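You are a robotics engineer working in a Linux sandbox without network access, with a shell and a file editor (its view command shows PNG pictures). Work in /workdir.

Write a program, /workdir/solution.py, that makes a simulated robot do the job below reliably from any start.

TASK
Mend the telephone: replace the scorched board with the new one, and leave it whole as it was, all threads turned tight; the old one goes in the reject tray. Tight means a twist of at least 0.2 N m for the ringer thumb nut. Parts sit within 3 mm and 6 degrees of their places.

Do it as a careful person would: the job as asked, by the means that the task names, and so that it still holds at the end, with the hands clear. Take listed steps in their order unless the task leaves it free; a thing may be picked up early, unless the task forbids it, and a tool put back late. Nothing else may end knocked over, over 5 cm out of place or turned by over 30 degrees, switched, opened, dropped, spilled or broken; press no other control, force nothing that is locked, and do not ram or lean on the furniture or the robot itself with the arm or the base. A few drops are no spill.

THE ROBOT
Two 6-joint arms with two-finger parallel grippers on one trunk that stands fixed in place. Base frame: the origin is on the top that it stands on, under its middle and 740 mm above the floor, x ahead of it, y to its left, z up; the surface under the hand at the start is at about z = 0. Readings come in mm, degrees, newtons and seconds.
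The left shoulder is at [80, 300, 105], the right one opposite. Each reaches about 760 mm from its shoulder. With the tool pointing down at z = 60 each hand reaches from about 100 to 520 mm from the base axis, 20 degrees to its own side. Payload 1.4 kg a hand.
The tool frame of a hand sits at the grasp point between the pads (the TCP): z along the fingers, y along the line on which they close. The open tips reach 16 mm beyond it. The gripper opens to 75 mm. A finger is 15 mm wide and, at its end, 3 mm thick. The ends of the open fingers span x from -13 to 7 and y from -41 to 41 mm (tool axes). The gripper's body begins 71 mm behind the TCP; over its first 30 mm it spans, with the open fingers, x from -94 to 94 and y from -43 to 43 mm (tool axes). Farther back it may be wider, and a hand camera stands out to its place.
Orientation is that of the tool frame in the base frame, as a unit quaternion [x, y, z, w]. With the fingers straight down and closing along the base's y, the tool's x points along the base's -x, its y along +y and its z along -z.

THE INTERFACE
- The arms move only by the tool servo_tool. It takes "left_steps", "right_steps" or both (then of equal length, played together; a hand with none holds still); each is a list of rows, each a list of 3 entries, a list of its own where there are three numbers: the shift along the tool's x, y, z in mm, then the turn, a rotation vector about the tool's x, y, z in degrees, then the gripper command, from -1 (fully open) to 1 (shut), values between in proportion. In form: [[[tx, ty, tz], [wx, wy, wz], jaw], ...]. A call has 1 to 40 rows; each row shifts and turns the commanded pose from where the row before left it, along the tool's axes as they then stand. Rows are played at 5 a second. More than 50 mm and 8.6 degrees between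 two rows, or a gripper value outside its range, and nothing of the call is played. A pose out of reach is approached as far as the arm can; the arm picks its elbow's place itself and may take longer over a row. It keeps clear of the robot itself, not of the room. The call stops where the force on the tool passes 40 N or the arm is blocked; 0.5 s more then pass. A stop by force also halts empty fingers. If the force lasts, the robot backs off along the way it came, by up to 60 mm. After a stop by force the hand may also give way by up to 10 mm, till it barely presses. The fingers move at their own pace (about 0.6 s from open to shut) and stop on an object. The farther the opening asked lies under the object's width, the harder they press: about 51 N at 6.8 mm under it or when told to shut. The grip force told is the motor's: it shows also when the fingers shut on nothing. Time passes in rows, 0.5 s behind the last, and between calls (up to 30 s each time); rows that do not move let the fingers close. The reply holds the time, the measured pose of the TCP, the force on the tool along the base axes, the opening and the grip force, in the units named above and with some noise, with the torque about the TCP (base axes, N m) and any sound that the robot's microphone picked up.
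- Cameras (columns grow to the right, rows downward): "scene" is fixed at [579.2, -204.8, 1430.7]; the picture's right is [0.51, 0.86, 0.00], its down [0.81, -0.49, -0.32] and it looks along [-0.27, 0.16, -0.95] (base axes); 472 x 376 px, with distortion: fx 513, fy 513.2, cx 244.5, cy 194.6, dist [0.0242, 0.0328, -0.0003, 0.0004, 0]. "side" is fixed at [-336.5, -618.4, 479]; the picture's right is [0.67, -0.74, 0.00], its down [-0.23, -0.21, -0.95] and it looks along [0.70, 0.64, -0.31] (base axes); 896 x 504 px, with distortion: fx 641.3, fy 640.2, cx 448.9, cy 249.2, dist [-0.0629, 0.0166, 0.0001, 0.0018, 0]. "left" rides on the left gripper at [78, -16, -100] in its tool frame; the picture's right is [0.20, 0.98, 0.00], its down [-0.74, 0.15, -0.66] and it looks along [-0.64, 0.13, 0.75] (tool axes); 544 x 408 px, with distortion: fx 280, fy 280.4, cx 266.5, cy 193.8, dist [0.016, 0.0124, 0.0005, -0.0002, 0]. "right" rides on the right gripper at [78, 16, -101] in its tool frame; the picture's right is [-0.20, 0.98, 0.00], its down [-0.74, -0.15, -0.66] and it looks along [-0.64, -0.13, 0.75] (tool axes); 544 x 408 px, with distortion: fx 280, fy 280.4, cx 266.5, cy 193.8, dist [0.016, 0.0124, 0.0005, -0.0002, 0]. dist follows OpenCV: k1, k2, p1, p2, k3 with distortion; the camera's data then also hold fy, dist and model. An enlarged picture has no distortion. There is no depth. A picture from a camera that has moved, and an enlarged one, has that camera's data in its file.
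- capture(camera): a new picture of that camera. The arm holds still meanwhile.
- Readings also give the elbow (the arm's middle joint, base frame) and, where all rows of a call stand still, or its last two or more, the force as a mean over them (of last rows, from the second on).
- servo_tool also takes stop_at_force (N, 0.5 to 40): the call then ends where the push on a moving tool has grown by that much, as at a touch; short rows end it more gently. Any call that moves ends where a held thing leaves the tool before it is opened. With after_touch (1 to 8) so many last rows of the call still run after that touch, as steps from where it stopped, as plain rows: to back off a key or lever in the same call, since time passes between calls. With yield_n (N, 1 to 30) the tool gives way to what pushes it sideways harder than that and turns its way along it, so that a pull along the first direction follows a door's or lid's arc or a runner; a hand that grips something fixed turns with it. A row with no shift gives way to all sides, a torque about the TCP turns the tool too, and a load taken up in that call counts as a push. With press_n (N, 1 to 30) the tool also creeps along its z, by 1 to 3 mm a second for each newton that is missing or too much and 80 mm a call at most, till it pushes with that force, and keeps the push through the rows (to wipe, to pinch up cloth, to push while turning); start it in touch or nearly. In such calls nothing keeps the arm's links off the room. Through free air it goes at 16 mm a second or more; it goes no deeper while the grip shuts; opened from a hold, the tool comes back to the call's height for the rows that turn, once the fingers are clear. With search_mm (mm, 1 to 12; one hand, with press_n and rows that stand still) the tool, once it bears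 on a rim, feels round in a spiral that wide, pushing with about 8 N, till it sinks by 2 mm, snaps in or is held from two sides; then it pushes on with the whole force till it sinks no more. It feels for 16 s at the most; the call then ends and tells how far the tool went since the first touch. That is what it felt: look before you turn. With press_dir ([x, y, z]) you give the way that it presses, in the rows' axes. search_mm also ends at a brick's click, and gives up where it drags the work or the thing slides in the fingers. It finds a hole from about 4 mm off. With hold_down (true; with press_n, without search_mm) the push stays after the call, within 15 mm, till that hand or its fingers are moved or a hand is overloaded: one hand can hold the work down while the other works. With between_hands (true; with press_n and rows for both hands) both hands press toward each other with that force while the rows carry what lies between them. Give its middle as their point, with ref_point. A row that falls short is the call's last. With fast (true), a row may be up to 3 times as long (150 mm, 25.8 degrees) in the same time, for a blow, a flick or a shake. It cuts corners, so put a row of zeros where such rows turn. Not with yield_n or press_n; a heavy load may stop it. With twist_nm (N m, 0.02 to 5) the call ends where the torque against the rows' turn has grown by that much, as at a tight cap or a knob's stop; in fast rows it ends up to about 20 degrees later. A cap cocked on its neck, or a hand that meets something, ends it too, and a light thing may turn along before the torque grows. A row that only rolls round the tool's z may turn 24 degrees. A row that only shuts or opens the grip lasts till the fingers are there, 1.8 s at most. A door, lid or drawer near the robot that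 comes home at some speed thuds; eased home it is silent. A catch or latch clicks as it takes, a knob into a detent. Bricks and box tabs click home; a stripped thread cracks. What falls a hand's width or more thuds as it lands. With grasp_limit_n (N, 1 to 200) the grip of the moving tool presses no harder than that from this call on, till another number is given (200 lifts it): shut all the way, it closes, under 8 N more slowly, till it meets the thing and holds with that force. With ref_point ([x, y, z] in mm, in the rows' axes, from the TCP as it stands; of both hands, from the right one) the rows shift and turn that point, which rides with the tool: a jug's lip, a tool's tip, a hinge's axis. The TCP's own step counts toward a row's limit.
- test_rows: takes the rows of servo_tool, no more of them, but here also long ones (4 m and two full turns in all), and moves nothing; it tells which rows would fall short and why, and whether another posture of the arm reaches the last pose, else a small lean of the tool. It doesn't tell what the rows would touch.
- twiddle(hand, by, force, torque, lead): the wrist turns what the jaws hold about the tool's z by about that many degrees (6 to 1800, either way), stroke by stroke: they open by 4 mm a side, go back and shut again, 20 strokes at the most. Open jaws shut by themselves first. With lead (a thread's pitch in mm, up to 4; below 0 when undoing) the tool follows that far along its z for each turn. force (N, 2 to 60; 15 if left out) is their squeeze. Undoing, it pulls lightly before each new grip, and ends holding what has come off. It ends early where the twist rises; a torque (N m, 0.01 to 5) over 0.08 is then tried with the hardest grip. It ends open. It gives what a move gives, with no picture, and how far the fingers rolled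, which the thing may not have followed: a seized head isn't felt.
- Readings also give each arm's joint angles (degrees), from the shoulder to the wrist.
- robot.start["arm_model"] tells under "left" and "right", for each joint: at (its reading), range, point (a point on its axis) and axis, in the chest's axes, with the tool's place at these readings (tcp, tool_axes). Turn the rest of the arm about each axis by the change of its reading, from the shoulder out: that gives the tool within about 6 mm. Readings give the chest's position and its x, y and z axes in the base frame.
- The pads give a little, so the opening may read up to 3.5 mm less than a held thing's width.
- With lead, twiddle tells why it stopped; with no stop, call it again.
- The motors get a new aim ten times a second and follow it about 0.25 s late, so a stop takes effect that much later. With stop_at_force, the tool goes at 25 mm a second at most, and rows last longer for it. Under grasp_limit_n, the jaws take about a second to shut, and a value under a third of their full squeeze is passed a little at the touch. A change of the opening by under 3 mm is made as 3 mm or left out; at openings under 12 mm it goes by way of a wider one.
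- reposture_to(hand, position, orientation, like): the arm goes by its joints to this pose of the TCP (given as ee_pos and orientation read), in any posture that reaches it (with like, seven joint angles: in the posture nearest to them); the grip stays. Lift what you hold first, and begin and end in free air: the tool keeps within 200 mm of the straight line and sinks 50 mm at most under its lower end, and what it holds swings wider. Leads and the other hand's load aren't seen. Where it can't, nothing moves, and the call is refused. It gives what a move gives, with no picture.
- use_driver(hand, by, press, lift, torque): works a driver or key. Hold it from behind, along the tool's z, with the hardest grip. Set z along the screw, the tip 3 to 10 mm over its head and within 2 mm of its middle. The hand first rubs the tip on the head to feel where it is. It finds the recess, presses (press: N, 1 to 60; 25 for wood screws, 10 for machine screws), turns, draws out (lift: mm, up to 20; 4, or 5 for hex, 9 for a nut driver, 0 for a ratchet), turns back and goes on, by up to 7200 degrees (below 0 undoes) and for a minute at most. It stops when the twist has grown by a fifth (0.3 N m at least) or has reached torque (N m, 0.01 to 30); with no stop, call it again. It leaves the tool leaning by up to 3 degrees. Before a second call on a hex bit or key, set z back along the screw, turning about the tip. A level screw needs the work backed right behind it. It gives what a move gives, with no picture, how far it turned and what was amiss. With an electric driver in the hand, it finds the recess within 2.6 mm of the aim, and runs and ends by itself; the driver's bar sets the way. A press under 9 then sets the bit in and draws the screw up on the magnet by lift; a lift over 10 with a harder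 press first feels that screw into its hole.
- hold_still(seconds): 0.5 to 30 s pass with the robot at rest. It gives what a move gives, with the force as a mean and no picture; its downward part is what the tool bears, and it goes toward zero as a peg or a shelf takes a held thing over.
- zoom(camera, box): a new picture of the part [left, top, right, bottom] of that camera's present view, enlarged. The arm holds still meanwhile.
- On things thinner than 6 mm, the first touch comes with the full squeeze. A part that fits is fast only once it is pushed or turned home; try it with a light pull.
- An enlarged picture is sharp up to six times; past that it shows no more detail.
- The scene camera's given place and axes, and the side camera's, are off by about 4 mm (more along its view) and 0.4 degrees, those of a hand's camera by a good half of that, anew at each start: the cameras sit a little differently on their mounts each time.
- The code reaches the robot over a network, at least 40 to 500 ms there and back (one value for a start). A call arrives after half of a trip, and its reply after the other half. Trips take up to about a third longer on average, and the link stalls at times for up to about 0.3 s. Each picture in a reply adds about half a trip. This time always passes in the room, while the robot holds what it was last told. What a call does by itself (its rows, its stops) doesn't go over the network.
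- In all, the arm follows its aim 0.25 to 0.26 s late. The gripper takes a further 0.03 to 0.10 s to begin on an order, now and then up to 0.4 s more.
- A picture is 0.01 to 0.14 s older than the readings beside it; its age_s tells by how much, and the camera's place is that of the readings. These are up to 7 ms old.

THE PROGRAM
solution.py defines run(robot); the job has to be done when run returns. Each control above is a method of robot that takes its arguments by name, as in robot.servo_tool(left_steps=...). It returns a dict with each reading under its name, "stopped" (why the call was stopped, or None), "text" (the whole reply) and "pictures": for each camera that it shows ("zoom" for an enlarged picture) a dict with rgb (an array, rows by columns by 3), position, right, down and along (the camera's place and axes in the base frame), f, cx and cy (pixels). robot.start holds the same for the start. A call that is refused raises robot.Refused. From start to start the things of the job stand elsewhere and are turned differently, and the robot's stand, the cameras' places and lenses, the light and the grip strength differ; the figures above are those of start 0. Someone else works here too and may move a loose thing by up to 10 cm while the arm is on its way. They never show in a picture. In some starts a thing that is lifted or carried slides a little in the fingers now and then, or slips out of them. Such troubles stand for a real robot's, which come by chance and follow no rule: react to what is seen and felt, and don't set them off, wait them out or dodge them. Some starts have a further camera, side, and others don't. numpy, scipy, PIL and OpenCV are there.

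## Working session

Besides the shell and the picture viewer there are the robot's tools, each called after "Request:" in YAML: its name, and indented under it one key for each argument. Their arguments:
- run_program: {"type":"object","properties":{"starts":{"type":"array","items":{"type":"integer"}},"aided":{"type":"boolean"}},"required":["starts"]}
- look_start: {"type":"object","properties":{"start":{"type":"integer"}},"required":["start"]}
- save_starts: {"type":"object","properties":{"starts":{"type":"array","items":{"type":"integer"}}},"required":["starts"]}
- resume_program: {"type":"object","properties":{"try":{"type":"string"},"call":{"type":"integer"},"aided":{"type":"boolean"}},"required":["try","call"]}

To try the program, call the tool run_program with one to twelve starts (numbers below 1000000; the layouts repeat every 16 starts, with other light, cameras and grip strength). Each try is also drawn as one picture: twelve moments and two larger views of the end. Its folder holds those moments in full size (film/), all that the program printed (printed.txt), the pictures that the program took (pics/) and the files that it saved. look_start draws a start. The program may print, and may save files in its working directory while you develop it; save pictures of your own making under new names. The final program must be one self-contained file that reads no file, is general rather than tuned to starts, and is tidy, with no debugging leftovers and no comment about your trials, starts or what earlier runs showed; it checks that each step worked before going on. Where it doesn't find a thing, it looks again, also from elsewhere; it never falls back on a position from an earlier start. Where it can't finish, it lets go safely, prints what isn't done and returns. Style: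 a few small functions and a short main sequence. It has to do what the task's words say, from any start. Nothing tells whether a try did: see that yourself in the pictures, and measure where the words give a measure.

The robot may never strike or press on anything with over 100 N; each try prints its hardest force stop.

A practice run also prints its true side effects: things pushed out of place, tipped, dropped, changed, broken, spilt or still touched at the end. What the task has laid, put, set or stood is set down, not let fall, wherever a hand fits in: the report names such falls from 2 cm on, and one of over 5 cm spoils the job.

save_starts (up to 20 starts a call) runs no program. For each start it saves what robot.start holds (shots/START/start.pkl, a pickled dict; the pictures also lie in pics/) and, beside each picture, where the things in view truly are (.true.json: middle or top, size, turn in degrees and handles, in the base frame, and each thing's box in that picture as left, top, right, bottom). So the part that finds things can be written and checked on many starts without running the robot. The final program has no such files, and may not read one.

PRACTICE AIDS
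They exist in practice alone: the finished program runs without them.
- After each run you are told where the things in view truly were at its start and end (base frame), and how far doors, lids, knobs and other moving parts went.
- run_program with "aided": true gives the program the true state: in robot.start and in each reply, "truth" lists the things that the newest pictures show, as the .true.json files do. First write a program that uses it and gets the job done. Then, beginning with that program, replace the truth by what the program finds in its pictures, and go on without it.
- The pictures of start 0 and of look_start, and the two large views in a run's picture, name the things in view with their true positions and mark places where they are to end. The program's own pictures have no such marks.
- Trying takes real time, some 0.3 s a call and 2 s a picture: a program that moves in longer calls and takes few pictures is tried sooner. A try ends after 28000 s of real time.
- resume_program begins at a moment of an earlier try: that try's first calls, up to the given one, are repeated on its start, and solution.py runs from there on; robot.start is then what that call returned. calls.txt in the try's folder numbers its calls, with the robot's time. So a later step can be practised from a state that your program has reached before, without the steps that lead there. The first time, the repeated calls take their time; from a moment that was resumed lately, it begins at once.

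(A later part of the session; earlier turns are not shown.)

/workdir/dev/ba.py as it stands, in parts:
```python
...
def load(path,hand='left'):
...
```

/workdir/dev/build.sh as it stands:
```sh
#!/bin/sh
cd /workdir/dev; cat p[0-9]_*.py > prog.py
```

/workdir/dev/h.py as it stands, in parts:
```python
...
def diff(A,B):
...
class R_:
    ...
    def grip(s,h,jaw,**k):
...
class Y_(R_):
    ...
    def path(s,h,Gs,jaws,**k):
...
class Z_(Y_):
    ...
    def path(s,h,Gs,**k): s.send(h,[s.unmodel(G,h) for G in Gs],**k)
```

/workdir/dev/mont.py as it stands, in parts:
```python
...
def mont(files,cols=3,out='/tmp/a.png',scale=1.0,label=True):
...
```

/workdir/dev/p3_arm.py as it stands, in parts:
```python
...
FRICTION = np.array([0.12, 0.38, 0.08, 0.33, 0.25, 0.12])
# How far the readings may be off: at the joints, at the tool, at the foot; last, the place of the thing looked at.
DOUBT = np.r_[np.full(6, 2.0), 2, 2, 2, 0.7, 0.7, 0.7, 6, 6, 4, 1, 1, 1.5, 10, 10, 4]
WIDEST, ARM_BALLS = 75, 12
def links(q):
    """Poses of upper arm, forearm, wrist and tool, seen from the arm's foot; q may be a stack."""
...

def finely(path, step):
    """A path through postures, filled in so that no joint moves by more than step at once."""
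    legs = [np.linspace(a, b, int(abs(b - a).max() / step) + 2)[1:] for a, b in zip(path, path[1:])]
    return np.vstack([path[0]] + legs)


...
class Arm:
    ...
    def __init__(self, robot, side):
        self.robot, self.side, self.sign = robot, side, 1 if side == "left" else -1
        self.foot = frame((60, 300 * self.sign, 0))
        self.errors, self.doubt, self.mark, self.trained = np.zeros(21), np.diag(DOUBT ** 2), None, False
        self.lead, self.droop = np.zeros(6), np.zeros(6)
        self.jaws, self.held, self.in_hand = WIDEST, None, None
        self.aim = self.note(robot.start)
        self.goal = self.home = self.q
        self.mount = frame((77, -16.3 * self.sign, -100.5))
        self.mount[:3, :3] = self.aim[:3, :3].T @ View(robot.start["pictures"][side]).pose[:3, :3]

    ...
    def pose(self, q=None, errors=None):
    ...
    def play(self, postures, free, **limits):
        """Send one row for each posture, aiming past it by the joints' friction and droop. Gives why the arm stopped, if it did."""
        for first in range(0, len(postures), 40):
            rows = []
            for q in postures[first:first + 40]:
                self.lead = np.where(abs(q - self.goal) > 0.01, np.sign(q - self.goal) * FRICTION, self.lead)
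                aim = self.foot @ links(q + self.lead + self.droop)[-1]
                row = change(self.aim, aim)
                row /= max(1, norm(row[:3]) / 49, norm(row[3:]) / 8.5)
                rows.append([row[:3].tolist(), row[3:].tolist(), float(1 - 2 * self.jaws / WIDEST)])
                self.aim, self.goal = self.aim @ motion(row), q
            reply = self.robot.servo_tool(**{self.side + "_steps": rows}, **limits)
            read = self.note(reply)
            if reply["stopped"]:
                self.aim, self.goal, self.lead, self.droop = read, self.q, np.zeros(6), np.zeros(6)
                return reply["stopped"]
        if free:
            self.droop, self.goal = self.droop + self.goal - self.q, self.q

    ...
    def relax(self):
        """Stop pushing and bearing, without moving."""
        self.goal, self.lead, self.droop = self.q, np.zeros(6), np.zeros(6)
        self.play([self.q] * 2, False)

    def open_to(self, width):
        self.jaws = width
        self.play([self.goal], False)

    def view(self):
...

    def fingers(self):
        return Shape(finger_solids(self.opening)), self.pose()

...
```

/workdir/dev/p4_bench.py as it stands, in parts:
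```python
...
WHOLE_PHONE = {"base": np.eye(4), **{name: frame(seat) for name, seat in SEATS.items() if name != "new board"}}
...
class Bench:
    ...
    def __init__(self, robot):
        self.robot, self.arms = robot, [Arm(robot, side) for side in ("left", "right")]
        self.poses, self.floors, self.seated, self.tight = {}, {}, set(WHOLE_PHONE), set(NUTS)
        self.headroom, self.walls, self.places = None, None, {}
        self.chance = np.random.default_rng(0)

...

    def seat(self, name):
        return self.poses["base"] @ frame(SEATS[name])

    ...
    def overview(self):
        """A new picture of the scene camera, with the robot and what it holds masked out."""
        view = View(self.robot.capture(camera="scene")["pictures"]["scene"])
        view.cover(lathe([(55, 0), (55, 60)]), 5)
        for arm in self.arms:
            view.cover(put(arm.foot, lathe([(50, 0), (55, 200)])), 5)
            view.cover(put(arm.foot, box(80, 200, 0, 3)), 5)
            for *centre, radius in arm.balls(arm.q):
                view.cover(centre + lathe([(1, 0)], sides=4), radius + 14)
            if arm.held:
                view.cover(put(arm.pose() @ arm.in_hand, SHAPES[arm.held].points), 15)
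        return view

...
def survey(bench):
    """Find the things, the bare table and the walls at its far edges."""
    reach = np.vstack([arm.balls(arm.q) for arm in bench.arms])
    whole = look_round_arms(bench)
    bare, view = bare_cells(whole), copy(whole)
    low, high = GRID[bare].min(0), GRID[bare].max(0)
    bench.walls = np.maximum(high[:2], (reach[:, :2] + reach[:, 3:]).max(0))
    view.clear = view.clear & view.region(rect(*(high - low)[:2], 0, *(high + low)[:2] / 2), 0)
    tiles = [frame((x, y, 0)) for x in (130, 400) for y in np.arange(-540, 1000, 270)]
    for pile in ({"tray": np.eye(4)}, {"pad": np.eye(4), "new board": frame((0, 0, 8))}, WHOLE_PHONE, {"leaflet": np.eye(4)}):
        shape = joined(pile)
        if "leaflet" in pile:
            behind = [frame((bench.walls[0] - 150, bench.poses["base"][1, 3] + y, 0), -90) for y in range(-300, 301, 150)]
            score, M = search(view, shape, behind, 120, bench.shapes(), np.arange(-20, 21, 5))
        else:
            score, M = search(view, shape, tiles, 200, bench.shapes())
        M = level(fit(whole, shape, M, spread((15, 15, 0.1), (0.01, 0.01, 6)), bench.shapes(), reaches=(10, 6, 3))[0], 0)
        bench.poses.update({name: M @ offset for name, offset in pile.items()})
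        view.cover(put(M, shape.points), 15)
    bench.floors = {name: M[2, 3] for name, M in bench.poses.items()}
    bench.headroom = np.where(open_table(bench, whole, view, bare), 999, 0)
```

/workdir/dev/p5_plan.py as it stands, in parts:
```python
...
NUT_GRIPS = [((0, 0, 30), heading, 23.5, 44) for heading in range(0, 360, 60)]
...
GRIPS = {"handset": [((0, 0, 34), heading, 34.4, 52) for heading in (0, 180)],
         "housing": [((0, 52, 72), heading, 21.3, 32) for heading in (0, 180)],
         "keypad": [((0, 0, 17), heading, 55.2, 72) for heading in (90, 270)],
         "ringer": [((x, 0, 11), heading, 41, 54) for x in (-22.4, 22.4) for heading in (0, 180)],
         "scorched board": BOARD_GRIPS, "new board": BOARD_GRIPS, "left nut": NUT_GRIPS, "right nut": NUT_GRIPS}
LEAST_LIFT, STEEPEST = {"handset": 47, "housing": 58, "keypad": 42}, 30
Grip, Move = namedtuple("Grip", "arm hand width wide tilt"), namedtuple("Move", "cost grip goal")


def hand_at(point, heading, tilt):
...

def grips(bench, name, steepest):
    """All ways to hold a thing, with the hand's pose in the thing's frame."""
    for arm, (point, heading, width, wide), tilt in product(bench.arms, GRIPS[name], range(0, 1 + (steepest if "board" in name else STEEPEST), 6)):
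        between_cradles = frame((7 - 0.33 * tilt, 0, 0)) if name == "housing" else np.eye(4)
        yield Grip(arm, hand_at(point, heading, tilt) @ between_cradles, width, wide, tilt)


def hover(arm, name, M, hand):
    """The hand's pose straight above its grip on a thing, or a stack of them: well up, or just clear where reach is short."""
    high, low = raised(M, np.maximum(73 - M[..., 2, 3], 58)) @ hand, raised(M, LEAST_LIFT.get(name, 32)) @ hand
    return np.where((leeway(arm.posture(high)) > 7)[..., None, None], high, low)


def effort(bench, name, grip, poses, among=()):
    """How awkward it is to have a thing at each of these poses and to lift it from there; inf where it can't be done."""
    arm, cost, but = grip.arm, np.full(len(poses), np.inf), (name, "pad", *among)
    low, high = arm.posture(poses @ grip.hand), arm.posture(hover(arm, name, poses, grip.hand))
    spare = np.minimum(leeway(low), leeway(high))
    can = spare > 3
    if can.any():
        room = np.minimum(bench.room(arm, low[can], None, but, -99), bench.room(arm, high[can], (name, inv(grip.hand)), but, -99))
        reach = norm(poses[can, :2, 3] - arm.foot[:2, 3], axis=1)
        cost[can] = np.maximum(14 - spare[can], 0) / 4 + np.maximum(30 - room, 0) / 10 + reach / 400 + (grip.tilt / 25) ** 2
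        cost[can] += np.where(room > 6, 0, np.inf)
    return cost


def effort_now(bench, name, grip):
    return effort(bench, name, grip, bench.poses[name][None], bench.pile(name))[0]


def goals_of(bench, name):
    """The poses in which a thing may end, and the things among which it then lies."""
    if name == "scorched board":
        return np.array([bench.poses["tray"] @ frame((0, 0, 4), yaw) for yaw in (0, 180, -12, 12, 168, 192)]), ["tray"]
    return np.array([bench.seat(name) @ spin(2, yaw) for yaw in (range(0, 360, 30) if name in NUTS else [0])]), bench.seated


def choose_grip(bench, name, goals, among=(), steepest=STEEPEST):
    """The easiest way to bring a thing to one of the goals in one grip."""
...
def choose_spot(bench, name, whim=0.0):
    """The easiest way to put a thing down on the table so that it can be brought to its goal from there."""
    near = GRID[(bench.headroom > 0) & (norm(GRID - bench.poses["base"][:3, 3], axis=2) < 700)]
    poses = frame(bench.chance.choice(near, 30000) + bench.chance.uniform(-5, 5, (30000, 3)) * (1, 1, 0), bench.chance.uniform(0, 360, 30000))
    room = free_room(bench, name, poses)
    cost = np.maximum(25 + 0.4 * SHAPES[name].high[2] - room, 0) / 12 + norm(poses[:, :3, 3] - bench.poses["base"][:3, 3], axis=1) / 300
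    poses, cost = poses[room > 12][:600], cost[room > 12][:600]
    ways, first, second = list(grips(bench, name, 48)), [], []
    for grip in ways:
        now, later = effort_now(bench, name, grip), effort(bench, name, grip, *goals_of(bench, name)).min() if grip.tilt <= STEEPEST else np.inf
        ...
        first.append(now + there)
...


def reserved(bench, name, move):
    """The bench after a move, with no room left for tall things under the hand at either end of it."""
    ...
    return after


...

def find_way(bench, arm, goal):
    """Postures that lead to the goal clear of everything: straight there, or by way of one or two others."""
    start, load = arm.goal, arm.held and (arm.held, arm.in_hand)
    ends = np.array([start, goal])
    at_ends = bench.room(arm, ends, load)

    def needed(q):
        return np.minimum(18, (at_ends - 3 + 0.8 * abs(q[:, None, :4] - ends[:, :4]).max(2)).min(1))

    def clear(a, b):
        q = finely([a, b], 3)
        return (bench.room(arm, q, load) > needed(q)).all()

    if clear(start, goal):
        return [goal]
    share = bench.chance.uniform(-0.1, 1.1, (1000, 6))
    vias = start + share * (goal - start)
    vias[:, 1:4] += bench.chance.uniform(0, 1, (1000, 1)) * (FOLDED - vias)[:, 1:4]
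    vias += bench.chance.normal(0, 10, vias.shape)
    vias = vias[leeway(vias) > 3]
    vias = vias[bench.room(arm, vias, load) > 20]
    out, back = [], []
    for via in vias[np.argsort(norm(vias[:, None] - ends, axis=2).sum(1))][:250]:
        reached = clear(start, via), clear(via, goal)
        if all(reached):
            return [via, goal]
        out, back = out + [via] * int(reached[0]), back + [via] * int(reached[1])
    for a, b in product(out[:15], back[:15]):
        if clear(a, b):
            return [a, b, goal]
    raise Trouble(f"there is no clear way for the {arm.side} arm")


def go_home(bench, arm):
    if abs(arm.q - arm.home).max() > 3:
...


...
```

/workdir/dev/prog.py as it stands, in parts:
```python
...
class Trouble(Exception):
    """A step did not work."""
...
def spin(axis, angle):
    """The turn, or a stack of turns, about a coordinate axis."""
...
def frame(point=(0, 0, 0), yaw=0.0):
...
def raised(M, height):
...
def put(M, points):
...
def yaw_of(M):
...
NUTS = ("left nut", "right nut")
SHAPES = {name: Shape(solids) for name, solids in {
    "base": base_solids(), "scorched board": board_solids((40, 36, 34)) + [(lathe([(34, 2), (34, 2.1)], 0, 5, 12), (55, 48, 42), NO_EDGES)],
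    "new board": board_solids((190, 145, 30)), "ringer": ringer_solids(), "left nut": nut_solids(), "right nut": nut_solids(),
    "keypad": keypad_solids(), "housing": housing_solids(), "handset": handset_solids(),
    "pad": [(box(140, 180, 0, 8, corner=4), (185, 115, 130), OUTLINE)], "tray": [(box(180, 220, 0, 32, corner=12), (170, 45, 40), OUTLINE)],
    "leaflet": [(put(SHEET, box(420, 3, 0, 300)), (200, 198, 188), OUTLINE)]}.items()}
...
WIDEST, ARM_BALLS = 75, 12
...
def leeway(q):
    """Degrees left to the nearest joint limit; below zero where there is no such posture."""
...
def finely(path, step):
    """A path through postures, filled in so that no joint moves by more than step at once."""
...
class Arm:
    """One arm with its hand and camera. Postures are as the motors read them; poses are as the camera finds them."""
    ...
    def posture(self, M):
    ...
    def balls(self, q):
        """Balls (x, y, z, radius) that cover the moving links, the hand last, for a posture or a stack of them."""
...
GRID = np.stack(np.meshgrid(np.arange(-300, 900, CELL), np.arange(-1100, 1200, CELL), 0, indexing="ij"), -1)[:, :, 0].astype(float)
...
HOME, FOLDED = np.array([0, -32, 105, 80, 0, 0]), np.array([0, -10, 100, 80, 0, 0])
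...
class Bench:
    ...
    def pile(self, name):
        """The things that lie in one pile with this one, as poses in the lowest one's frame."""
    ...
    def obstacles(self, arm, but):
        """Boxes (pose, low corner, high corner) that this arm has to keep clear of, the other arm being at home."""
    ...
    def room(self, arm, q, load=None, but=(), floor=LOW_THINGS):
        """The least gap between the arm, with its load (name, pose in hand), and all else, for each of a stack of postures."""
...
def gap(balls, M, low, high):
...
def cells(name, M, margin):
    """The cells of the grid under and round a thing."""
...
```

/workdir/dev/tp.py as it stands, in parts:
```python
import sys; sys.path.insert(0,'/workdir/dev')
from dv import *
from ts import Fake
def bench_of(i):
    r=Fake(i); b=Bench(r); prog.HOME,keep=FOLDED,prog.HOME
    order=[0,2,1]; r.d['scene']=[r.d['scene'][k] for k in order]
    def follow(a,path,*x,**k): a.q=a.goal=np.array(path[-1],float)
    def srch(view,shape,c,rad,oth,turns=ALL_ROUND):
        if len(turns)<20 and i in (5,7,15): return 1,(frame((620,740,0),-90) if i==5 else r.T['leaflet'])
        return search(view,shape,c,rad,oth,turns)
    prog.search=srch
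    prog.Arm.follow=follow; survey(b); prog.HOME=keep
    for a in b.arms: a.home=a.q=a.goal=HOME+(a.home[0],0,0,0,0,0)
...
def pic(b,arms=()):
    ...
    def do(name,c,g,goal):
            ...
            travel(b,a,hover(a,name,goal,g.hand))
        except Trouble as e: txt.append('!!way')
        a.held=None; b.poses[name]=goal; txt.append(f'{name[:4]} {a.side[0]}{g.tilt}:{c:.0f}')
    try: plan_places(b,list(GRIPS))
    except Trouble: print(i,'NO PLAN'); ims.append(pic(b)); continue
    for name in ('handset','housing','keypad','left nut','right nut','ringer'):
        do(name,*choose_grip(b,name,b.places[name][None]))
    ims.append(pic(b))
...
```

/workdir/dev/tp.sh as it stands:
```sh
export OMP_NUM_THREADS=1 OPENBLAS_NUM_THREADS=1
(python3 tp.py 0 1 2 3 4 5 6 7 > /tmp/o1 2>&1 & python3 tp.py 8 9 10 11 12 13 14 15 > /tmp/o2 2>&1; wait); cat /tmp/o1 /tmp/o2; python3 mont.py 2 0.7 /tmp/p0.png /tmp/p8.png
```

```bash
cd /workdir/dev && python3 - <<'E'
s=open('p5_plan.py').read()
a=s.index('def reserved('); b=s.index('def find_way(')
s=s[:a]+'''def headroom_left(bench, name, move):
    """How tall a thing may be in each cell if this move is to stay possible."""
    headroom = np.where(cells(name, move.goal, 0), 0, bench.headroom)
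    for M in (bench.poses[name], move.goal):
        for *centre, radius in move.grip.arm.balls(move.grip.arm.posture(M @ move.grip.hand))[ARM_BALLS:]:
            under = norm(GRID[..., :2] - centre[:2], axis=2) < radius
            headroom[under] = np.minimum(headroom[under], centre[2] - radius - 10)
    return headroom


def draft(bench, names, whim):
    """A place on the table for each of these things that needs one, or None. A board needs one if no single grip will do."""
    then, places = copy(bench), {}
    for name in sorted(names, key=BULKY_FIRST.index):
        gone = set(names[:names.index(name)])
        then.poses = {n: places.get(n) if n in gone else M for n, M in bench.poses.items() if n in places or n not in gone}
        then.seated = bench.seated - gone
        if "board" not in name or choose_grip(then, name, *goals_of(then, name)).cost > 12:
            move = choose_spot(then, name, whim)
            if not move.grip:
                return None
            then.headroom, places[name] = headroom_left(then, name, move), move.goal
            then.poses[name], then.seated = move.goal, then.seated - {name}
        if "board" in name:
            then.headroom = headroom_left(then, name, choose_grip(then, name, *goals_of(then, name)))
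    return places


def plan_places(bench, names):
    """Share out the table among the things that have yet to be put down, given in their order."""
    for whim in (0, 2, 4, 6, 8, 10):
        bench.places = draft(bench, names, whim)
        if bench.places is not None:
            return
    raise Trouble("there is no room on the table")


'''+s[b:]
s=s.replace('''LEAST_LIFT, STEEPEST =''','''BULKY_FIRST = ("scorched board", "new board", "housing", "handset", "keypad", "ringer", *NUTS)
LEAST_LIFT, STEEPEST =''')
open('p5_plan.py','w').write(s)
s=open('tp.py').read()
s=s.replace("plan_places(b,list(GRIPS))","plan_places(b,['handset','housing','keypad',*NUTS,'ringer','scorched board','new board'])")
open('tp.py','w').write(s)
E
sh build.sh; cat > t13.py <<'E'
from tp import *
b,T=bench_of(5)
k=prog.choose_spot
def cs(*a):
    m=k(*a); print(a[1],m.cost,m.grip and (m.grip.arm.side,m.grip.tilt,m.goal[:2,3])); return m
prog.choose_spot=cs
print(draft(b,['handset','housing','keypad',*NUTS,'ringer','scorched board','new board'],0))
E
python3 t13.py
```

```text
new board 10.89340644237441 ('left', 42, array([ 79.16, 712.39]))
housing 17.674829905208483 ('left', 30, array([606.48, 306.53]))
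handset inf None
None
```

```bash
cd /workdir/dev && python3 - <<'E'
s=open('p5_plan.py').read()
s=s.replace('''            then.headroom, places[name] = headroom_left(then, name, move), move.goal
            then.poses[name], then.seated = move.goal, then.seated - {name}
''','''            if name != "new board":
                then.headroom = headroom_left(then, name, move)
            places[name], then.poses[name], then.seated = move.goal, move.goal, then.seated - {name}
''')
open('p5_plan.py','w').write(s)
s=open('tp.py').read()
s=s.replace("plan_places(b,['handset','housing','keypad',*NUTS,'ringer','scorched board','new board'])","plan_places(b,['new board','handset','housing','keypad',*NUTS,'ringer','scorched board'])")
s=s.replace("    for name in ('handset','housing','keypad','left nut','right nut','ringer'):\n","    if 'new board' in b.places: txt.append('RELAY'); do('new board',*choose_grip(b,'new board',b.places.pop('new board')[None],steepest=48))\n    for name in ('handset','housing','keypad','left nut','right nut','ringer'):\n")
s=s.replace("except Trouble as e: txt.append('!!way')","""except Trouble as e:
            txt.append('!!way'); load=a.held and (a.held,a.in_hand); G=a.posture(hover(a,name,goal if a.held else b.poses[name],g.hand))
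            print('   ',i,name,e,a.held,a.goal.round(),G.round(),b.room(a,np.array([a.goal,G,a.home]),load),[np.array([gap(a.balls(q),*t) for t in b.obstacles(a,())])[-6:].round() for q in (a.goal,G)]); a.q=a.goal=a.home""")
s=s.replace("def bench_of(i):","def bench_of(i):\n    f=f'/workdir/dev/bench{i}.pkl'\n    if os.path.exists(f): return pickle.load(open(f,'rb'))\n    b,T=bench_of_(i); b.robot=None\n    for a in b.arms: a.robot=None\n    pickle.dump((b,T),open(f,'wb')); return b,T\ndef follow(a,path,*x,**k): a.q=a.goal=np.array(path[-1],float)\nprog.Arm.follow=follow\ndef bench_of_(i):").replace("import sys;","import sys,os;")
open('tp.py','w').write(s)
E
rm bench*.pkl; sh build.sh; export OMP_NUM_THREADS=1; (python3 tp.py 1 5 > /tmp/o1 2>&1 & python3 tp.py 7 9 > /tmp/o2 2>&1; wait); cat /tmp/o1 /tmp/o2
```

```text
    1 handset there is no clear way for the right arm handset [23.  5. 91. 84. -6. 82.] [131. -25. 125.  76.  -4.  47.] [ 7.   28.   21.05] [array([143., 177., 252., 474., 292., 339.]), array([373.,  33., 505., 503., 324., 340.])]
    1 handset there is no clear way for the right arm handset [131. -25. 125.  76.  -4.  47.] [23.  5. 91. 84. -6. 82.] [28.    7.   21.05] [array([373.,  33., 505., 503., 324., 340.]), array([143., 177., 252., 474., 292., 339.])]
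1 16 RELAY new  l0:1 !!way hand r6:5 hous r0:4 keyp r0:3 left r6:2 righ r12:2 ring r0:2 scor r0:1 new  r0:2 ring r0:2 left r6:2 righ r12:2 keyp r0:3 hous r0:4 !!way hand r6:5
5 NO PLAN
    7 housing there is no clear way for the left arm housing [ 68.  11.  85.  79.  24. -78.] [-29.  40.  44.  74.  10. -23.] [11.14 28.   38.  ] [array([119., 245., 340., 316., 521., 539.]), array([163., 173.,  80., 723., 280., 379.])]
7 15 hand l12:4 !!way hous l24:5 keyp l0:1 left l6:2 righ l12:2 ring l0:1 scor l0:1 new  l18:3 ring l0:1 left l6:2 righ l12:2 keyp l0:1 hous l24:5 hand l12:4
9 8 hand l12:4 hous l18:5 keyp r6:3 left l12:2 righ l0:3 ring l0:2 scor r18:3 new  l0:1 ring l0:2 left l12:2 righ l0:2 keyp r6:3 hous l18:4 hand l12:4
```

```bash
cd /workdir/dev && python3 - <<'E'
s=open('p5_plan.py').read()
a=s.index('def find_way('); b=s.index('def go_home(')
s=s[:a]+'''def find_way(bench, arm, goal):
    """Postures that lead to the goal clear of everything: straight there, or by others tried from both ends."""
    start, load = arm.goal, arm.held and (arm.held, arm.in_hand)
    ends = np.array([start, goal])
    at_ends = bench.room(arm, ends, load)

    def clear(a, b):
        q = finely([a, b], 3)
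        needed = np.minimum(18, (at_ends - 3 + 0.6 * abs(q[:, None, :4] - ends[:, :4]).max(2)).min(1))
        return (bench.room(arm, q, load) > needed).all()

    def extended(ways, via):
        nearest = sorted(ways[1:], key=lambda way: norm(way[-1] - via))[:2]
        return next((way + [via] for way in ways[:1] + nearest if clear(way[-1], via)), None)

    if clear(start, goal):
        return [goal]
    vias = start + bench.chance.uniform(-0.1, 1.1, (1500, 6)) * (goal - start)
    vias[:, 1:4] += bench.chance.uniform(0, 1, (1500, 1)) * (HOME - vias)[:, 1:4]
    vias += bench.chance.normal(0, 12, vias.shape)
    vias = vias[leeway(vias) > 3]
    vias = vias[bench.room(arm, vias, load) > 20]
    trees = [[start]], [[goal]]
    for via in vias[np.argsort(norm(vias[:, None] - ends, axis=2).sum(1))]:
        out, back = (extended(ways, via) for ways in trees)
        if out and back:
            return out[1:] + back[-2::-1]
        for ways, way in zip(trees, (out, back)):
            ways += [way] if way else []
    raise Trouble(f"there is no clear way for the {arm.side} arm")


'''+s[b:]
open('p5_plan.py','w').write(s)
E
sh build.sh; cat > t13.py <<'E'
from tp import *
b,T=bench_of(5)
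k=prog.choose_spot
ims=[]
def cs(*a):
    m=k(*a); print(a[1],m.cost,m.grip and (m.grip.arm.side,m.grip.tilt,m.goal[:2,3])); 
    c=copy(a[0]); c.headroom=np.where(c.headroom>SHAPES[a[1]].high[2],1,0); ims.append(pic(c)); return m
prog.choose_spot=cs
print(draft(b,['new board','handset','housing','keypad',*NUTS,'ringer','scorched board'],0))
mont(ims,2)
print(b.walls)
for g in grips(b,'handset',30): print(g.arm.side,g.tilt,effort_now(b,'handset',g).round(1),end='; ') if g.arm.side=='left' else 0
E
python3 t13.py; python3 tp.py 1 7
```

```text
new board 10.89340644237441 ('left', 42, array([ 79.16, 712.39]))
housing 18.532746464582694 ('left', 24, array([459.3 , 442.67]))
handset inf None
None
[ 740. 1140.]
left 0 inf; left 6 inf; left 12 inf; left 18 inf; left 24 inf; left 30 inf; left 0 inf; left 6 inf; left 12 inf; left 18 inf; left 24 inf; left 30 inf; 1 17 RELAY new  l0:1 hand r6:5 hous r0:4 keyp r0:3 left r6:2 righ r12:2 ring r0:2 scor r0:1 new  r0:2 ring r0:2 left r6:2 righ r12:2 keyp r0:3 hous r0:4 hand r6:5
7 13 hand l12:4 hous l24:5 keyp l0:1 left l6:2 righ l12:2 ring l0:1 scor l0:1 new  l18:3 ring l0:1 left l6:2 righ l12:2 keyp l0:1 hous l24:5 hand l12:4
```

View /tmp/a.png

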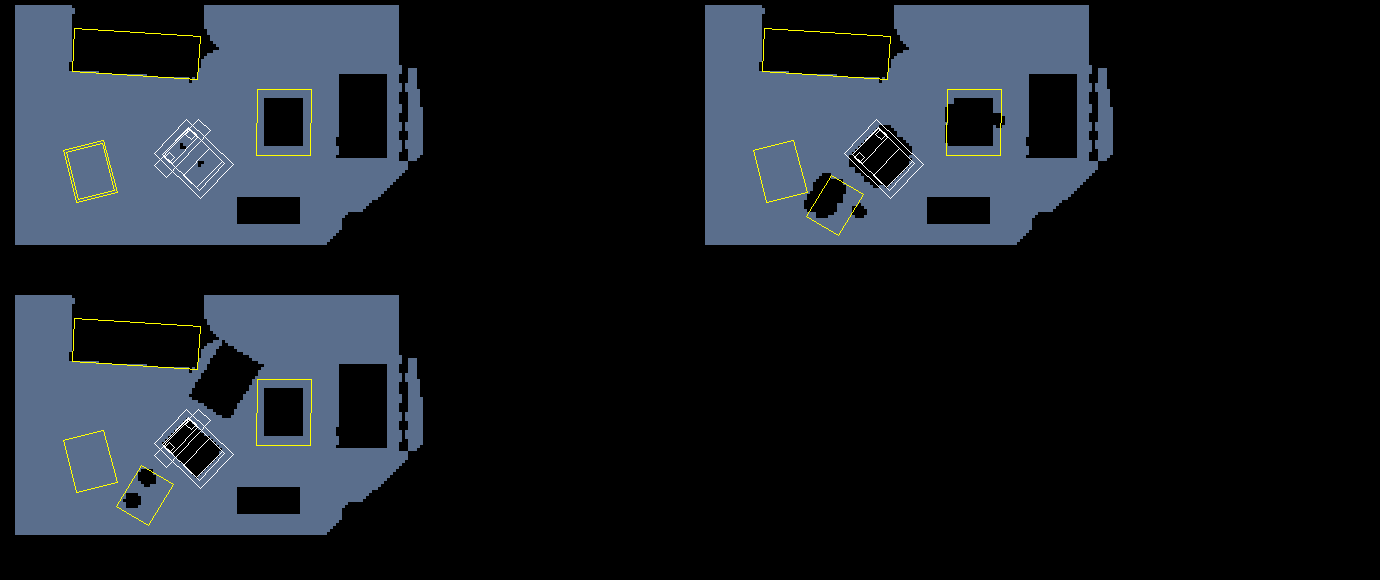

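```bash
cd /workdir/dev && cat > t13.py <<'E'
from tp import *
def why(b,name,M,among,steep=48):
    for g in grips(b,name,steep):
        a=g.arm; lo=a.posture(M@g.hand); hi=a.posture(raised(M,LEAST_LIFT[name])@g.hand)
        if leeway(lo)>-8:
            print('  ',a.side,g.tilt,round(yaw_of(M@g.hand)),lo.round(),hi.round())
b,T=bench_of(5); why(b,'handset',b.poses['handset'],b.pile('handset')); print(b.poses['handset'],T['handset'])
print(start(5)[0]['arm_model']['left'])
E
python3 t13.py
```

```text
   left 0 136 [47. 18. 86. 76. -0. 91.] [47. 19. 74. 87. -0. 91.]
   left 6 136 [50. 18. 85. 77. -6. 94.] [50. 20. 72. 89. -6. 94.]
   left 12 136 [ 53.  19.  83.  79. -12.  98.] [ 53.  20.  71.  90. -12.  98.]
   left 18 136 [ 56.  20.  82.  81. -18. 101.] [ 56.  22.  69.  92. -18. 101.]
   left 24 136 [ 59.  22.  80.  84. -23. 104.] [ 59.  23.  68.  95. -23. 104.]
   left 30 136 [ 62.  24.  79.  86. -29. 108.] [ 62.  25.  66.  98. -29. 108.]
   left 0 -44 [ 60.  21.  83.  77.   0. -76.] [ 60.  22.  70.  88.   0. -76.]
   left 6 -44 [ 58.  19.  84.  76.   6. -78.] [ 58.  21.  71.  87.   6. -78.]
   left 12 -44 [ 55.  18.  85.  75.  12. -81.] [ 55.  20.  72.  87.  12. -81.]
   left 18 -44 [ 52.  18.  85.  75.  18. -84.] [ 52.  19.  73.  86.  18. -84.]
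   left 24 -44 [ 49.  18.  86.  75.  24. -87.] [ 49.  19.  74.  86.  24. -87.]
   left 30 -44 [ 46.  18.  87.  76.  30. -91.] [ 46.  19.  75.  87.  30. -91.]
[[  0.72   0.69   0.   269.5 ]
 [ -0.69   0.72   0.   588.87]
 [  0.     0.     1.    71.  ]
 [  0.     0.     0.     1.  ]] [[  0.72   0.69   0.   261.  ]
 [ -0.69   0.72   0.   585.  ]
 [  0.     0.     1.    71.  ]
 [  0.     0.     0.     1.  ]]
{'at': [0.37, 25.21, 0.0, 75.61, 79.98, 89.73, 0.35], 'range': [[-148.0, 173.0], [-88.0, 118.0], [0.0, 0.0], [2.0, 175.0], [-88.0, 88.0], [2.0, 178.0], [-118.0, 118.0]], 'point': [[60.0, 300.0, -40.9], [80.0, 299.8, 0.0], [80.0, 299.8, 0.0], [192.4, 299.1, 238.9], [444.3, 297.5, 251.9], [482.8, 297.3, 177.3], [442.8, 297.4, 142.6]], 'axis': [[0.0, 0.0, -1.0], [0.0064, 1.0, 0.0], [0.0, 0.0, 0.0], [0.0064, 1.0, 0.0], [0.0064, 1.0, 0.0], [0.9999, -0.0064, -0.014], [0.014, 0.0047, 0.9999]], 'slides': [False, False, False, False, False, False, False], 'tcp': [397.0, 296.8, 12.2], 'tool_axes': [[-0.9999, 0.0003, 0.014], [0.0002, 1.0, -0.0047], [-0.014, -0.0047, -0.9999]]}
```

```bash
cd /workdir/dev && python3 - <<'E'
s=open('p5_plan.py').read()
a=s.index('def hover('); b=s.index('def effort(')
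s=s[:a]+'''def hover(arm, name, M, hand):
    """The hand's pose over its grip on a thing, or a stack of them: well up or, where reach is short, just clear and leaning outward."""
    best, point = raised(M, np.maximum(73 - M[..., 2, 3], 58)) @ hand, (M @ hand)[..., :3, 3]
    outward = frame(point, np.degrees(np.arctan2(point[..., 1] - arm.foot[1, 3], point[..., 0] - arm.foot[0, 3])))
    for lean in (0, 2, 4, 6, 8):
        short = leeway(arm.posture(best)) < 6
        if short.any():
            leaning = outward @ spin(1, -lean) @ inv(outward) @ M
            lift = M[..., 2, 3] + LEAST_LIFT.get(name, 32) - put(leaning, SHAPES[name].hull)[..., 2].min(-1)
            best = np.where(short[..., None, None], raised(leaning, lift) @ hand, best)
    return best


'''+s[b:]
s=s.replace('''    low, high = arm.posture(poses @ grip.hand), arm.posture(hover(arm, name, poses, grip.hand))
    spare = np.minimum(leeway(low), leeway(high))
    can = spare > 3
''','''    low, high = arm.posture(poses @ grip.hand), arm.posture(hover(arm, name, poses, grip.hand))
    spare = np.minimum(leeway(low), leeway(arm.posture(raised(poses, LEAST_LIFT.get(name, 32)) @ grip.hand)))
    can = (leeway(arm.posture(raised(poses, NEAR) @ grip.hand)) > 3) & (np.minimum(leeway(low), leeway(high)) > 3)
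''')
s=s.replace("np.maximum(14 - spare[can], 0) / 4","np.clip(14 - spare[can], 0, 20) / 4")
s=s.replace('''LEAST_LIFT, STEEPEST = {"handset": 47, "housing": 58, "keypad": 42}, 30''','''LEAST_LIFT, NEAR, STEEPEST = {"handset": 47, "housing": 58, "keypad": 42}, 18, 30''')
open('p5_plan.py','w').write(s)
E
sh build.sh; time sh tp.sh
```

```text
0 16 hand l18:3 hous l18:3 keyp r6:3 left l6:2 righ r6:2 ring l0:1 scor r6:2 new  l0:2 ring l0:1 left l6:2 righ r6:2 keyp r6:2 hous l18:3 hand l18:3
1 16 RELAY new  l0:1 hand r0:4 hous r6:3 keyp r0:3 left r0:1 righ r0:2 ring r12:2 scor r0:1 new  r0:2 ring r12:2 left r0:1 righ r0:2 keyp r0:3 hous r6:3 hand r0:4
2 12 hand l12:2 hous l12:3 keyp r6:2 left l0:1 righ l0:2 ring l0:1 scor r12:2 new  l0:1 ring l0:1 left l0:1 righ l0:2 keyp r6:2 hous l12:3 hand l12:2
3 14 hand l18:3 hous r30:5 keyp r0:2 left l0:1 righ r12:2 ring l12:3 scor r6:2 new  l0:2 ring l12:3 left l0:1 righ r12:2 keyp r0:2 hous r30:5 hand l18:2
4 10 hand l0:5 hous l12:4 keyp l0:2 left l0:2 righ l6:2 ring l0:2 scor l0:2 new  l12:2 ring l0:2 left l0:2 righ l0:1 keyp l0:2 hous l12:4 hand l0:5
5 9 RELAY new  l42:8 hand l0:5 hous l12:6 keyp l0:1 left l6:2 righ l6:1 ring l12:3 scor l0:2 new  l0:2 ring l12:3 left l0:1 righ l6:1 keyp l0:1 hous l12:6 hand l0:5
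6 13 RELAY new  l0:1 hand l30:5 hous r18:4 keyp r0:2 left r0:1 righ r18:2 ring r0:1 scor r0:2 new  r0:2 ring r0:1 left r0:1 righ r0:1 keyp r0:2 hous r18:4 hand l30:5
7 12 hand l12:4 hous l24:5 keyp l0:1 left l6:1 righ l0:2 ring l0:1 scor l0:1 new  l18:3 ring l0:1 left l0:1 righ l0:2 keyp l0:1 hous l24:5 hand l12:4
8 11 hand l12:2 hous l12:2 keyp r6:2 left l0:1 righ l0:1 ring l6:2 scor r12:2 new  l0:1 ring l6:2 left l0:1 righ l0:1 keyp r6:2 hous l12:2 hand l12:2
9 11 hand l12:2 hous l18:5 keyp r6:2 left l0:1 righ l6:2 ring l0:2 scor r12:2 new  l0:1 ring l0:2 left l0:1 righ l0:2 keyp r6:2 hous l18:4 hand l12:2
10 12 hand l30:5 hous r18:4 keyp r0:1 left r12:2 righ r6:2 ring r0:1 scor r0:2 new  l18:3 ring r0:1 left r6:2 righ r6:2 keyp r0:1 hous r18:4 hand l30:5
11 13 hand l12:4 hous l18:2 keyp l0:1 left l6:2 righ l0:1 ring l0:3 RELAY scor l0:2 scor r0:2 new  l6:2 ring l0:3 left l0:2 righ l0:1 keyp l0:1 hous l18:2 hand l12:4
12 11 hand r0:4 hous r6:3 keyp r0:2 left r0:2 righ r0:2 ring r6:2 scor r0:1 new  r24:4 ring r6:2 left r0:2 righ r0:2 keyp r0:2 hous r6:3 hand r0:4
13 11 hand r18:3 hous r18:3 keyp l6:2 left l18:3 righ r6:2 ring r12:3 scor r0:2 new  l6:2 ring r12:3 left l18:3 righ r6:2 keyp l6:2 hous r18:3 hand r18:3
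14 11 hand r18:2 hous r24:4 keyp r0:2 left r12:2 righ r0:1 ring r0:2 scor r0:2 new  l12:2 ring r0:2 left r12:2 righ r0:1 keyp r0:2 hous r24:4 hand r18:2
15 12 hand l18:2 hous l12:3 keyp l0:2 left l0:2 righ l0:2 ring r6:2 scor r6:2 new  l0:2 ring r6:2 left l0:2 righ l0:2 keyp l0:2 hous l12:3 hand l18:2
real	2m4.536s
user	4m0.536s
sys	0m1.558s
```

```bash
cd /workdir/dev && python3 - <<'E'
s=open('p3_arm.py').read()
s=s.replace('''# How far the readings may be off''','''STIFFNESS = np.array([80, 80, 80, 10, 10, 10])
# How far the readings may be off''')
s=s.replace('''def finely(''','''def give(q):
    """How far the joints' aims must lie beyond their posture to press the tool down with one newton."""
    lever = (links(q + np.degrees(1e-4) * np.eye(6))[-1][:, 2, 3] - links(q)[-1][2, 3]) * 10
    return -np.degrees(lever / STIFFNESS)


def finely(''')
s=s.replace('''        self.lead, self.droop = np.zeros(6), np.zeros(6)
        self.jaws, self.held, self.in_hand = WIDEST, None, None
''','''        self.lead, self.droop, self.push = np.zeros(6), np.zeros(6), 0
        self.jaws, self.held, self.grip, self.in_hand = WIDEST, None, None, None
''')
s=s.replace("links(q + self.lead + self.droop)[-1]","links(q + self.lead + self.droop + self.push * give(q))[-1]")
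s=s.replace('''                self.aim, self.goal, self.lead, self.droop = read, self.q, np.zeros(6), np.zeros(6)
''','''                self.aim, self.goal, self.lead, self.droop, self.push = read, self.q, np.zeros(6), np.zeros(6), 0
''')
s=s.replace('''        self.goal, self.lead, self.droop = self.q, np.zeros(6), np.zeros(6)
        self.play([self.q] * 2, False)
''','''        self.goal, self.lead, self.droop = self.q, np.zeros(6), np.zeros(6)
        self.press(0)

    def press(self, force):
        self.push = force
        self.play([self.goal] * 3, False)
''')
s=s.replace('''    def fingers(self):''','''    def load(self):
        """The pose of the thing in the hand."""
        return self.pose() @ self.in_hand

    def fingers(self):''')
open('p3_arm.py','w').write(s)
s=open('p4_bench.py').read()
s=s.replace("self.poses, self.floors, self.seated, self.tight = {}, {}, set(WHOLE_PHONE), set(NUTS)","self.poses, self.seated = {}, set(WHOLE_PHONE)")
s=s.replace("    bench.floors = {name: M[2, 3] for name, M in bench.poses.items()}\n","")
s=s.replace("arm.pose() @ arm.in_hand","arm.load()")
s=s.replace('''    def seat(self, name):''','''    def holder(self, name):
        return next((arm for arm in self.arms if arm.held == name), None)

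    def seat(self, name):''')
open('p4_bench.py','w').write(s)
s=open('p5_plan.py').read()
s=s.replace('''Grip, Move = namedtuple("Grip", "arm hand width wide tilt"), namedtuple("Move", "cost grip goal")''','''Grip, Move = namedtuple("Grip", "arm hand width wide tilt"), namedtuple("Move", "cost grip goal")
Sweep = namedtuple("Sweep", "cost arm tilt low high")''')
s=s.replace('''BULKY_FIRST =''','''TAKEN_OFF = ("handset", "housing", "keypad", *NUTS, "ringer", "scorched board")
BULKY_FIRST =''')
a=s.index('def grips('); b=s.index('def hover(')
s=s[:a]+'''def nut_grip(arm, heading, tilt):
    point, _, width, wide = NUT_GRIPS[0]
    return Grip(arm, hand_at(point, heading, tilt), width, wide, tilt)


def grips(bench, name, steepest):
    """All ways to hold a thing, with the hand's pose in the thing's frame; for a thing in hand, the way it is held."""
    holder = bench.holder(name)
    if holder:
        return [holder.grip._replace(hand=inv(holder.in_hand))]
    tilts = range(0, 1 + (steepest if "board" in name else STEEPEST), 6)
    between_cradles = {tilt: frame((7 - 0.33 * tilt if name == "housing" else 0, 0, 0)) for tilt in tilts}
    return [Grip(arm, hand_at(point, heading, tilt) @ between_cradles[tilt], width, wide, tilt)
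            for arm, (point, heading, width, wide), tilt in product(bench.arms, GRIPS[name], tilts)]


def choose_sweep(bench, name, ways):
    """The best run of headings, in the telephone's frame, for turning a nut with one of these (arm, tilt)."""
    best, headings = Sweep(np.inf, None, None, None, None), np.arange(0, 720, 10)
    for arm, tilt in ways:
        hands = np.array([nut_grip(arm, heading, tilt).hand for heading in headings])
        q = arm.posture(bench.seat(name) @ hands)
        spare = np.minimum(leeway(q), leeway(arm.posture(raised(bench.seat(name), 32) @ hands)) + 2)
        can = spare > 5
        if can.any():
            can[can] = bench.room(arm, q[can], None, (*bench.seated, name, "pad"), -99) > 8
        for first, count in product(range(36), (19, 16, 13, 10, 7)):
            run = slice(first, first + count)
            if can[run].all():
                sway = abs(np.diff(q[run, :3], axis=0)).sum() / count
                cost = 40 / count + sway / 2 + max(14 - spare[run].min(), 0) / 6 + abs(q[run, 5].mean()) / 100 + (tilt / 25) ** 2
                best = min(best, Sweep(cost, arm, tilt, *headings[run][[0, -1]]), key=lambda sweep: sweep.cost)
    return best


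'''+s[b:]
s=s.replace('''    return effort(bench, name, grip, bench.poses[name][None], bench.pile(name))[0]
''','''    return 0 if bench.holder(name) else effort(bench, name, grip, bench.poses[name][None], bench.pile(name))[0]


def alike(name, M):
    """The poses in which a thing looks the same as at this one."""
    return M @ spin(2, np.arange(0, 360, 30 if name in NUTS else 360))
''')
s=s.replace('''    return np.array([bench.seat(name) @ spin(2, yaw) for yaw in (range(0, 360, 30) if name in NUTS else [0])]), bench.seated
''','''    return alike(name, bench.seat(name)), bench.seated
''')
a=s.index('    ways, first, second = list'); b=s.index('def headroom_left(')
s=s[:a]+'''    ways = grips(bench, name, 48)
    if name in NUTS and name in bench.seated:
        sweep = choose_sweep(bench, name, product(bench.arms, TILTS))
        ways = [grip for grip in ways if (grip.arm, grip.tilt) == (sweep.arm, sweep.tilt)]
    takers = ways if name in NUTS or not bench.holder(name) else grips(emptied(bench), name, STEEPEST)

    def least(choices, efforts):
        return np.array([e + effort(bench, name, grip, poses) if e < np.inf else np.full(len(poses), e) for grip, e in zip(choices, efforts)])

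    there = least(ways, [effort_now(bench, name, grip) for grip in ways])
    back = least(takers, [effort(bench, name, grip, *goals_of(bench, name)).min() if grip.tilt <= STEEPEST else np.inf for grip in takers])
    cost = cost + there.min(0, initial=np.inf) + back.min(0, initial=np.inf) + whim * bench.chance.random(len(poses))
    if not np.isfinite(cost).any():
        return Move(np.inf, None, None)
    return Move(cost.min(), ways[there[:, cost.argmin()].argmin()], poses[cost.argmin()])


'''+s[b:]
open('p5_plan.py','w').write(s)
E
grep -n "def choose_spot" -A32 p5_plan.py
```

```text
123:def choose_spot(bench, name, whim=0.0):
124-    """The easiest way to put a thing down on the table so that it can be brought to its goal from there."""
125-    near = GRID[(bench.headroom > 0) & (norm(GRID - bench.poses["base"][:3, 3], axis=2) < 700)]
126-    poses = frame(bench.chance.choice(near, 30000) + bench.chance.uniform(-5, 5, (30000, 3)) * (1, 1, 0), bench.chance.uniform(0, 360, 30000))
127-    room = free_room(bench, name, poses)
128-    cost = np.maximum(25 + 0.4 * SHAPES[name].high[2] - room, 0) / 12 + norm(poses[:, :3, 3] - bench.poses["base"][:3, 3], axis=1) / 300
129-    poses, cost = poses[room > 12][:600], cost[room > 12][:600]
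130-    ways = grips(bench, name, 48)
131-    if name in NUTS and name in bench.seated:
132-        sweep = choose_sweep(bench, name, product(bench.arms, TILTS))
133-        ways = [grip for grip in ways if (grip.arm, grip.tilt) == (sweep.arm, sweep.tilt)]
134-    takers = ways if name in NUTS or not bench.holder(name) else grips(emptied(bench), name, STEEPEST)
135-
136-    def least(choices, efforts):
137-        return np.array([e + effort(bench, name, grip, poses) if e < np.inf else np.full(len(poses), e) for grip, e in zip(choices, efforts)])
138-
139-    there = least(ways, [effort_now(bench, name, grip) for grip in ways])
140-    back = least(takers, [effort(bench, name, grip, *goals_of(bench, name)).min() if grip.tilt <= STEEPEST else np.inf for grip in takers])
141-    cost = cost + there.min(0, initial=np.inf) + back.min(0, initial=np.inf) + whim * bench.chance.random(len(poses))
142-    if not np.isfinite(cost).any():
143-        return Move(np.inf, None, None)
144-    return Move(cost.min(), ways[there[:, cost.argmin()].argmin()], poses[cost.argmin()])
145-
146-
147-def headroom_left(bench, name, move):
148-    """How tall a thing may be in each cell if this move is to stay possible."""
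149-    headroom = np.where(cells(name, move.goal, 0), 0, bench.headroom)
150-    for M in (bench.poses[name], move.goal):
151-        for *centre, radius in move.grip.arm.balls(move.grip.arm.posture(M @ move.grip.hand))[ARM_BALLS:]:
152-            under = norm(GRID[..., :2] - centre[:2], axis=2) < radius
153-            headroom[under] = np.minimum(headroom[under], centre[2] - radius - 10)
154-    return headroom
155-
```

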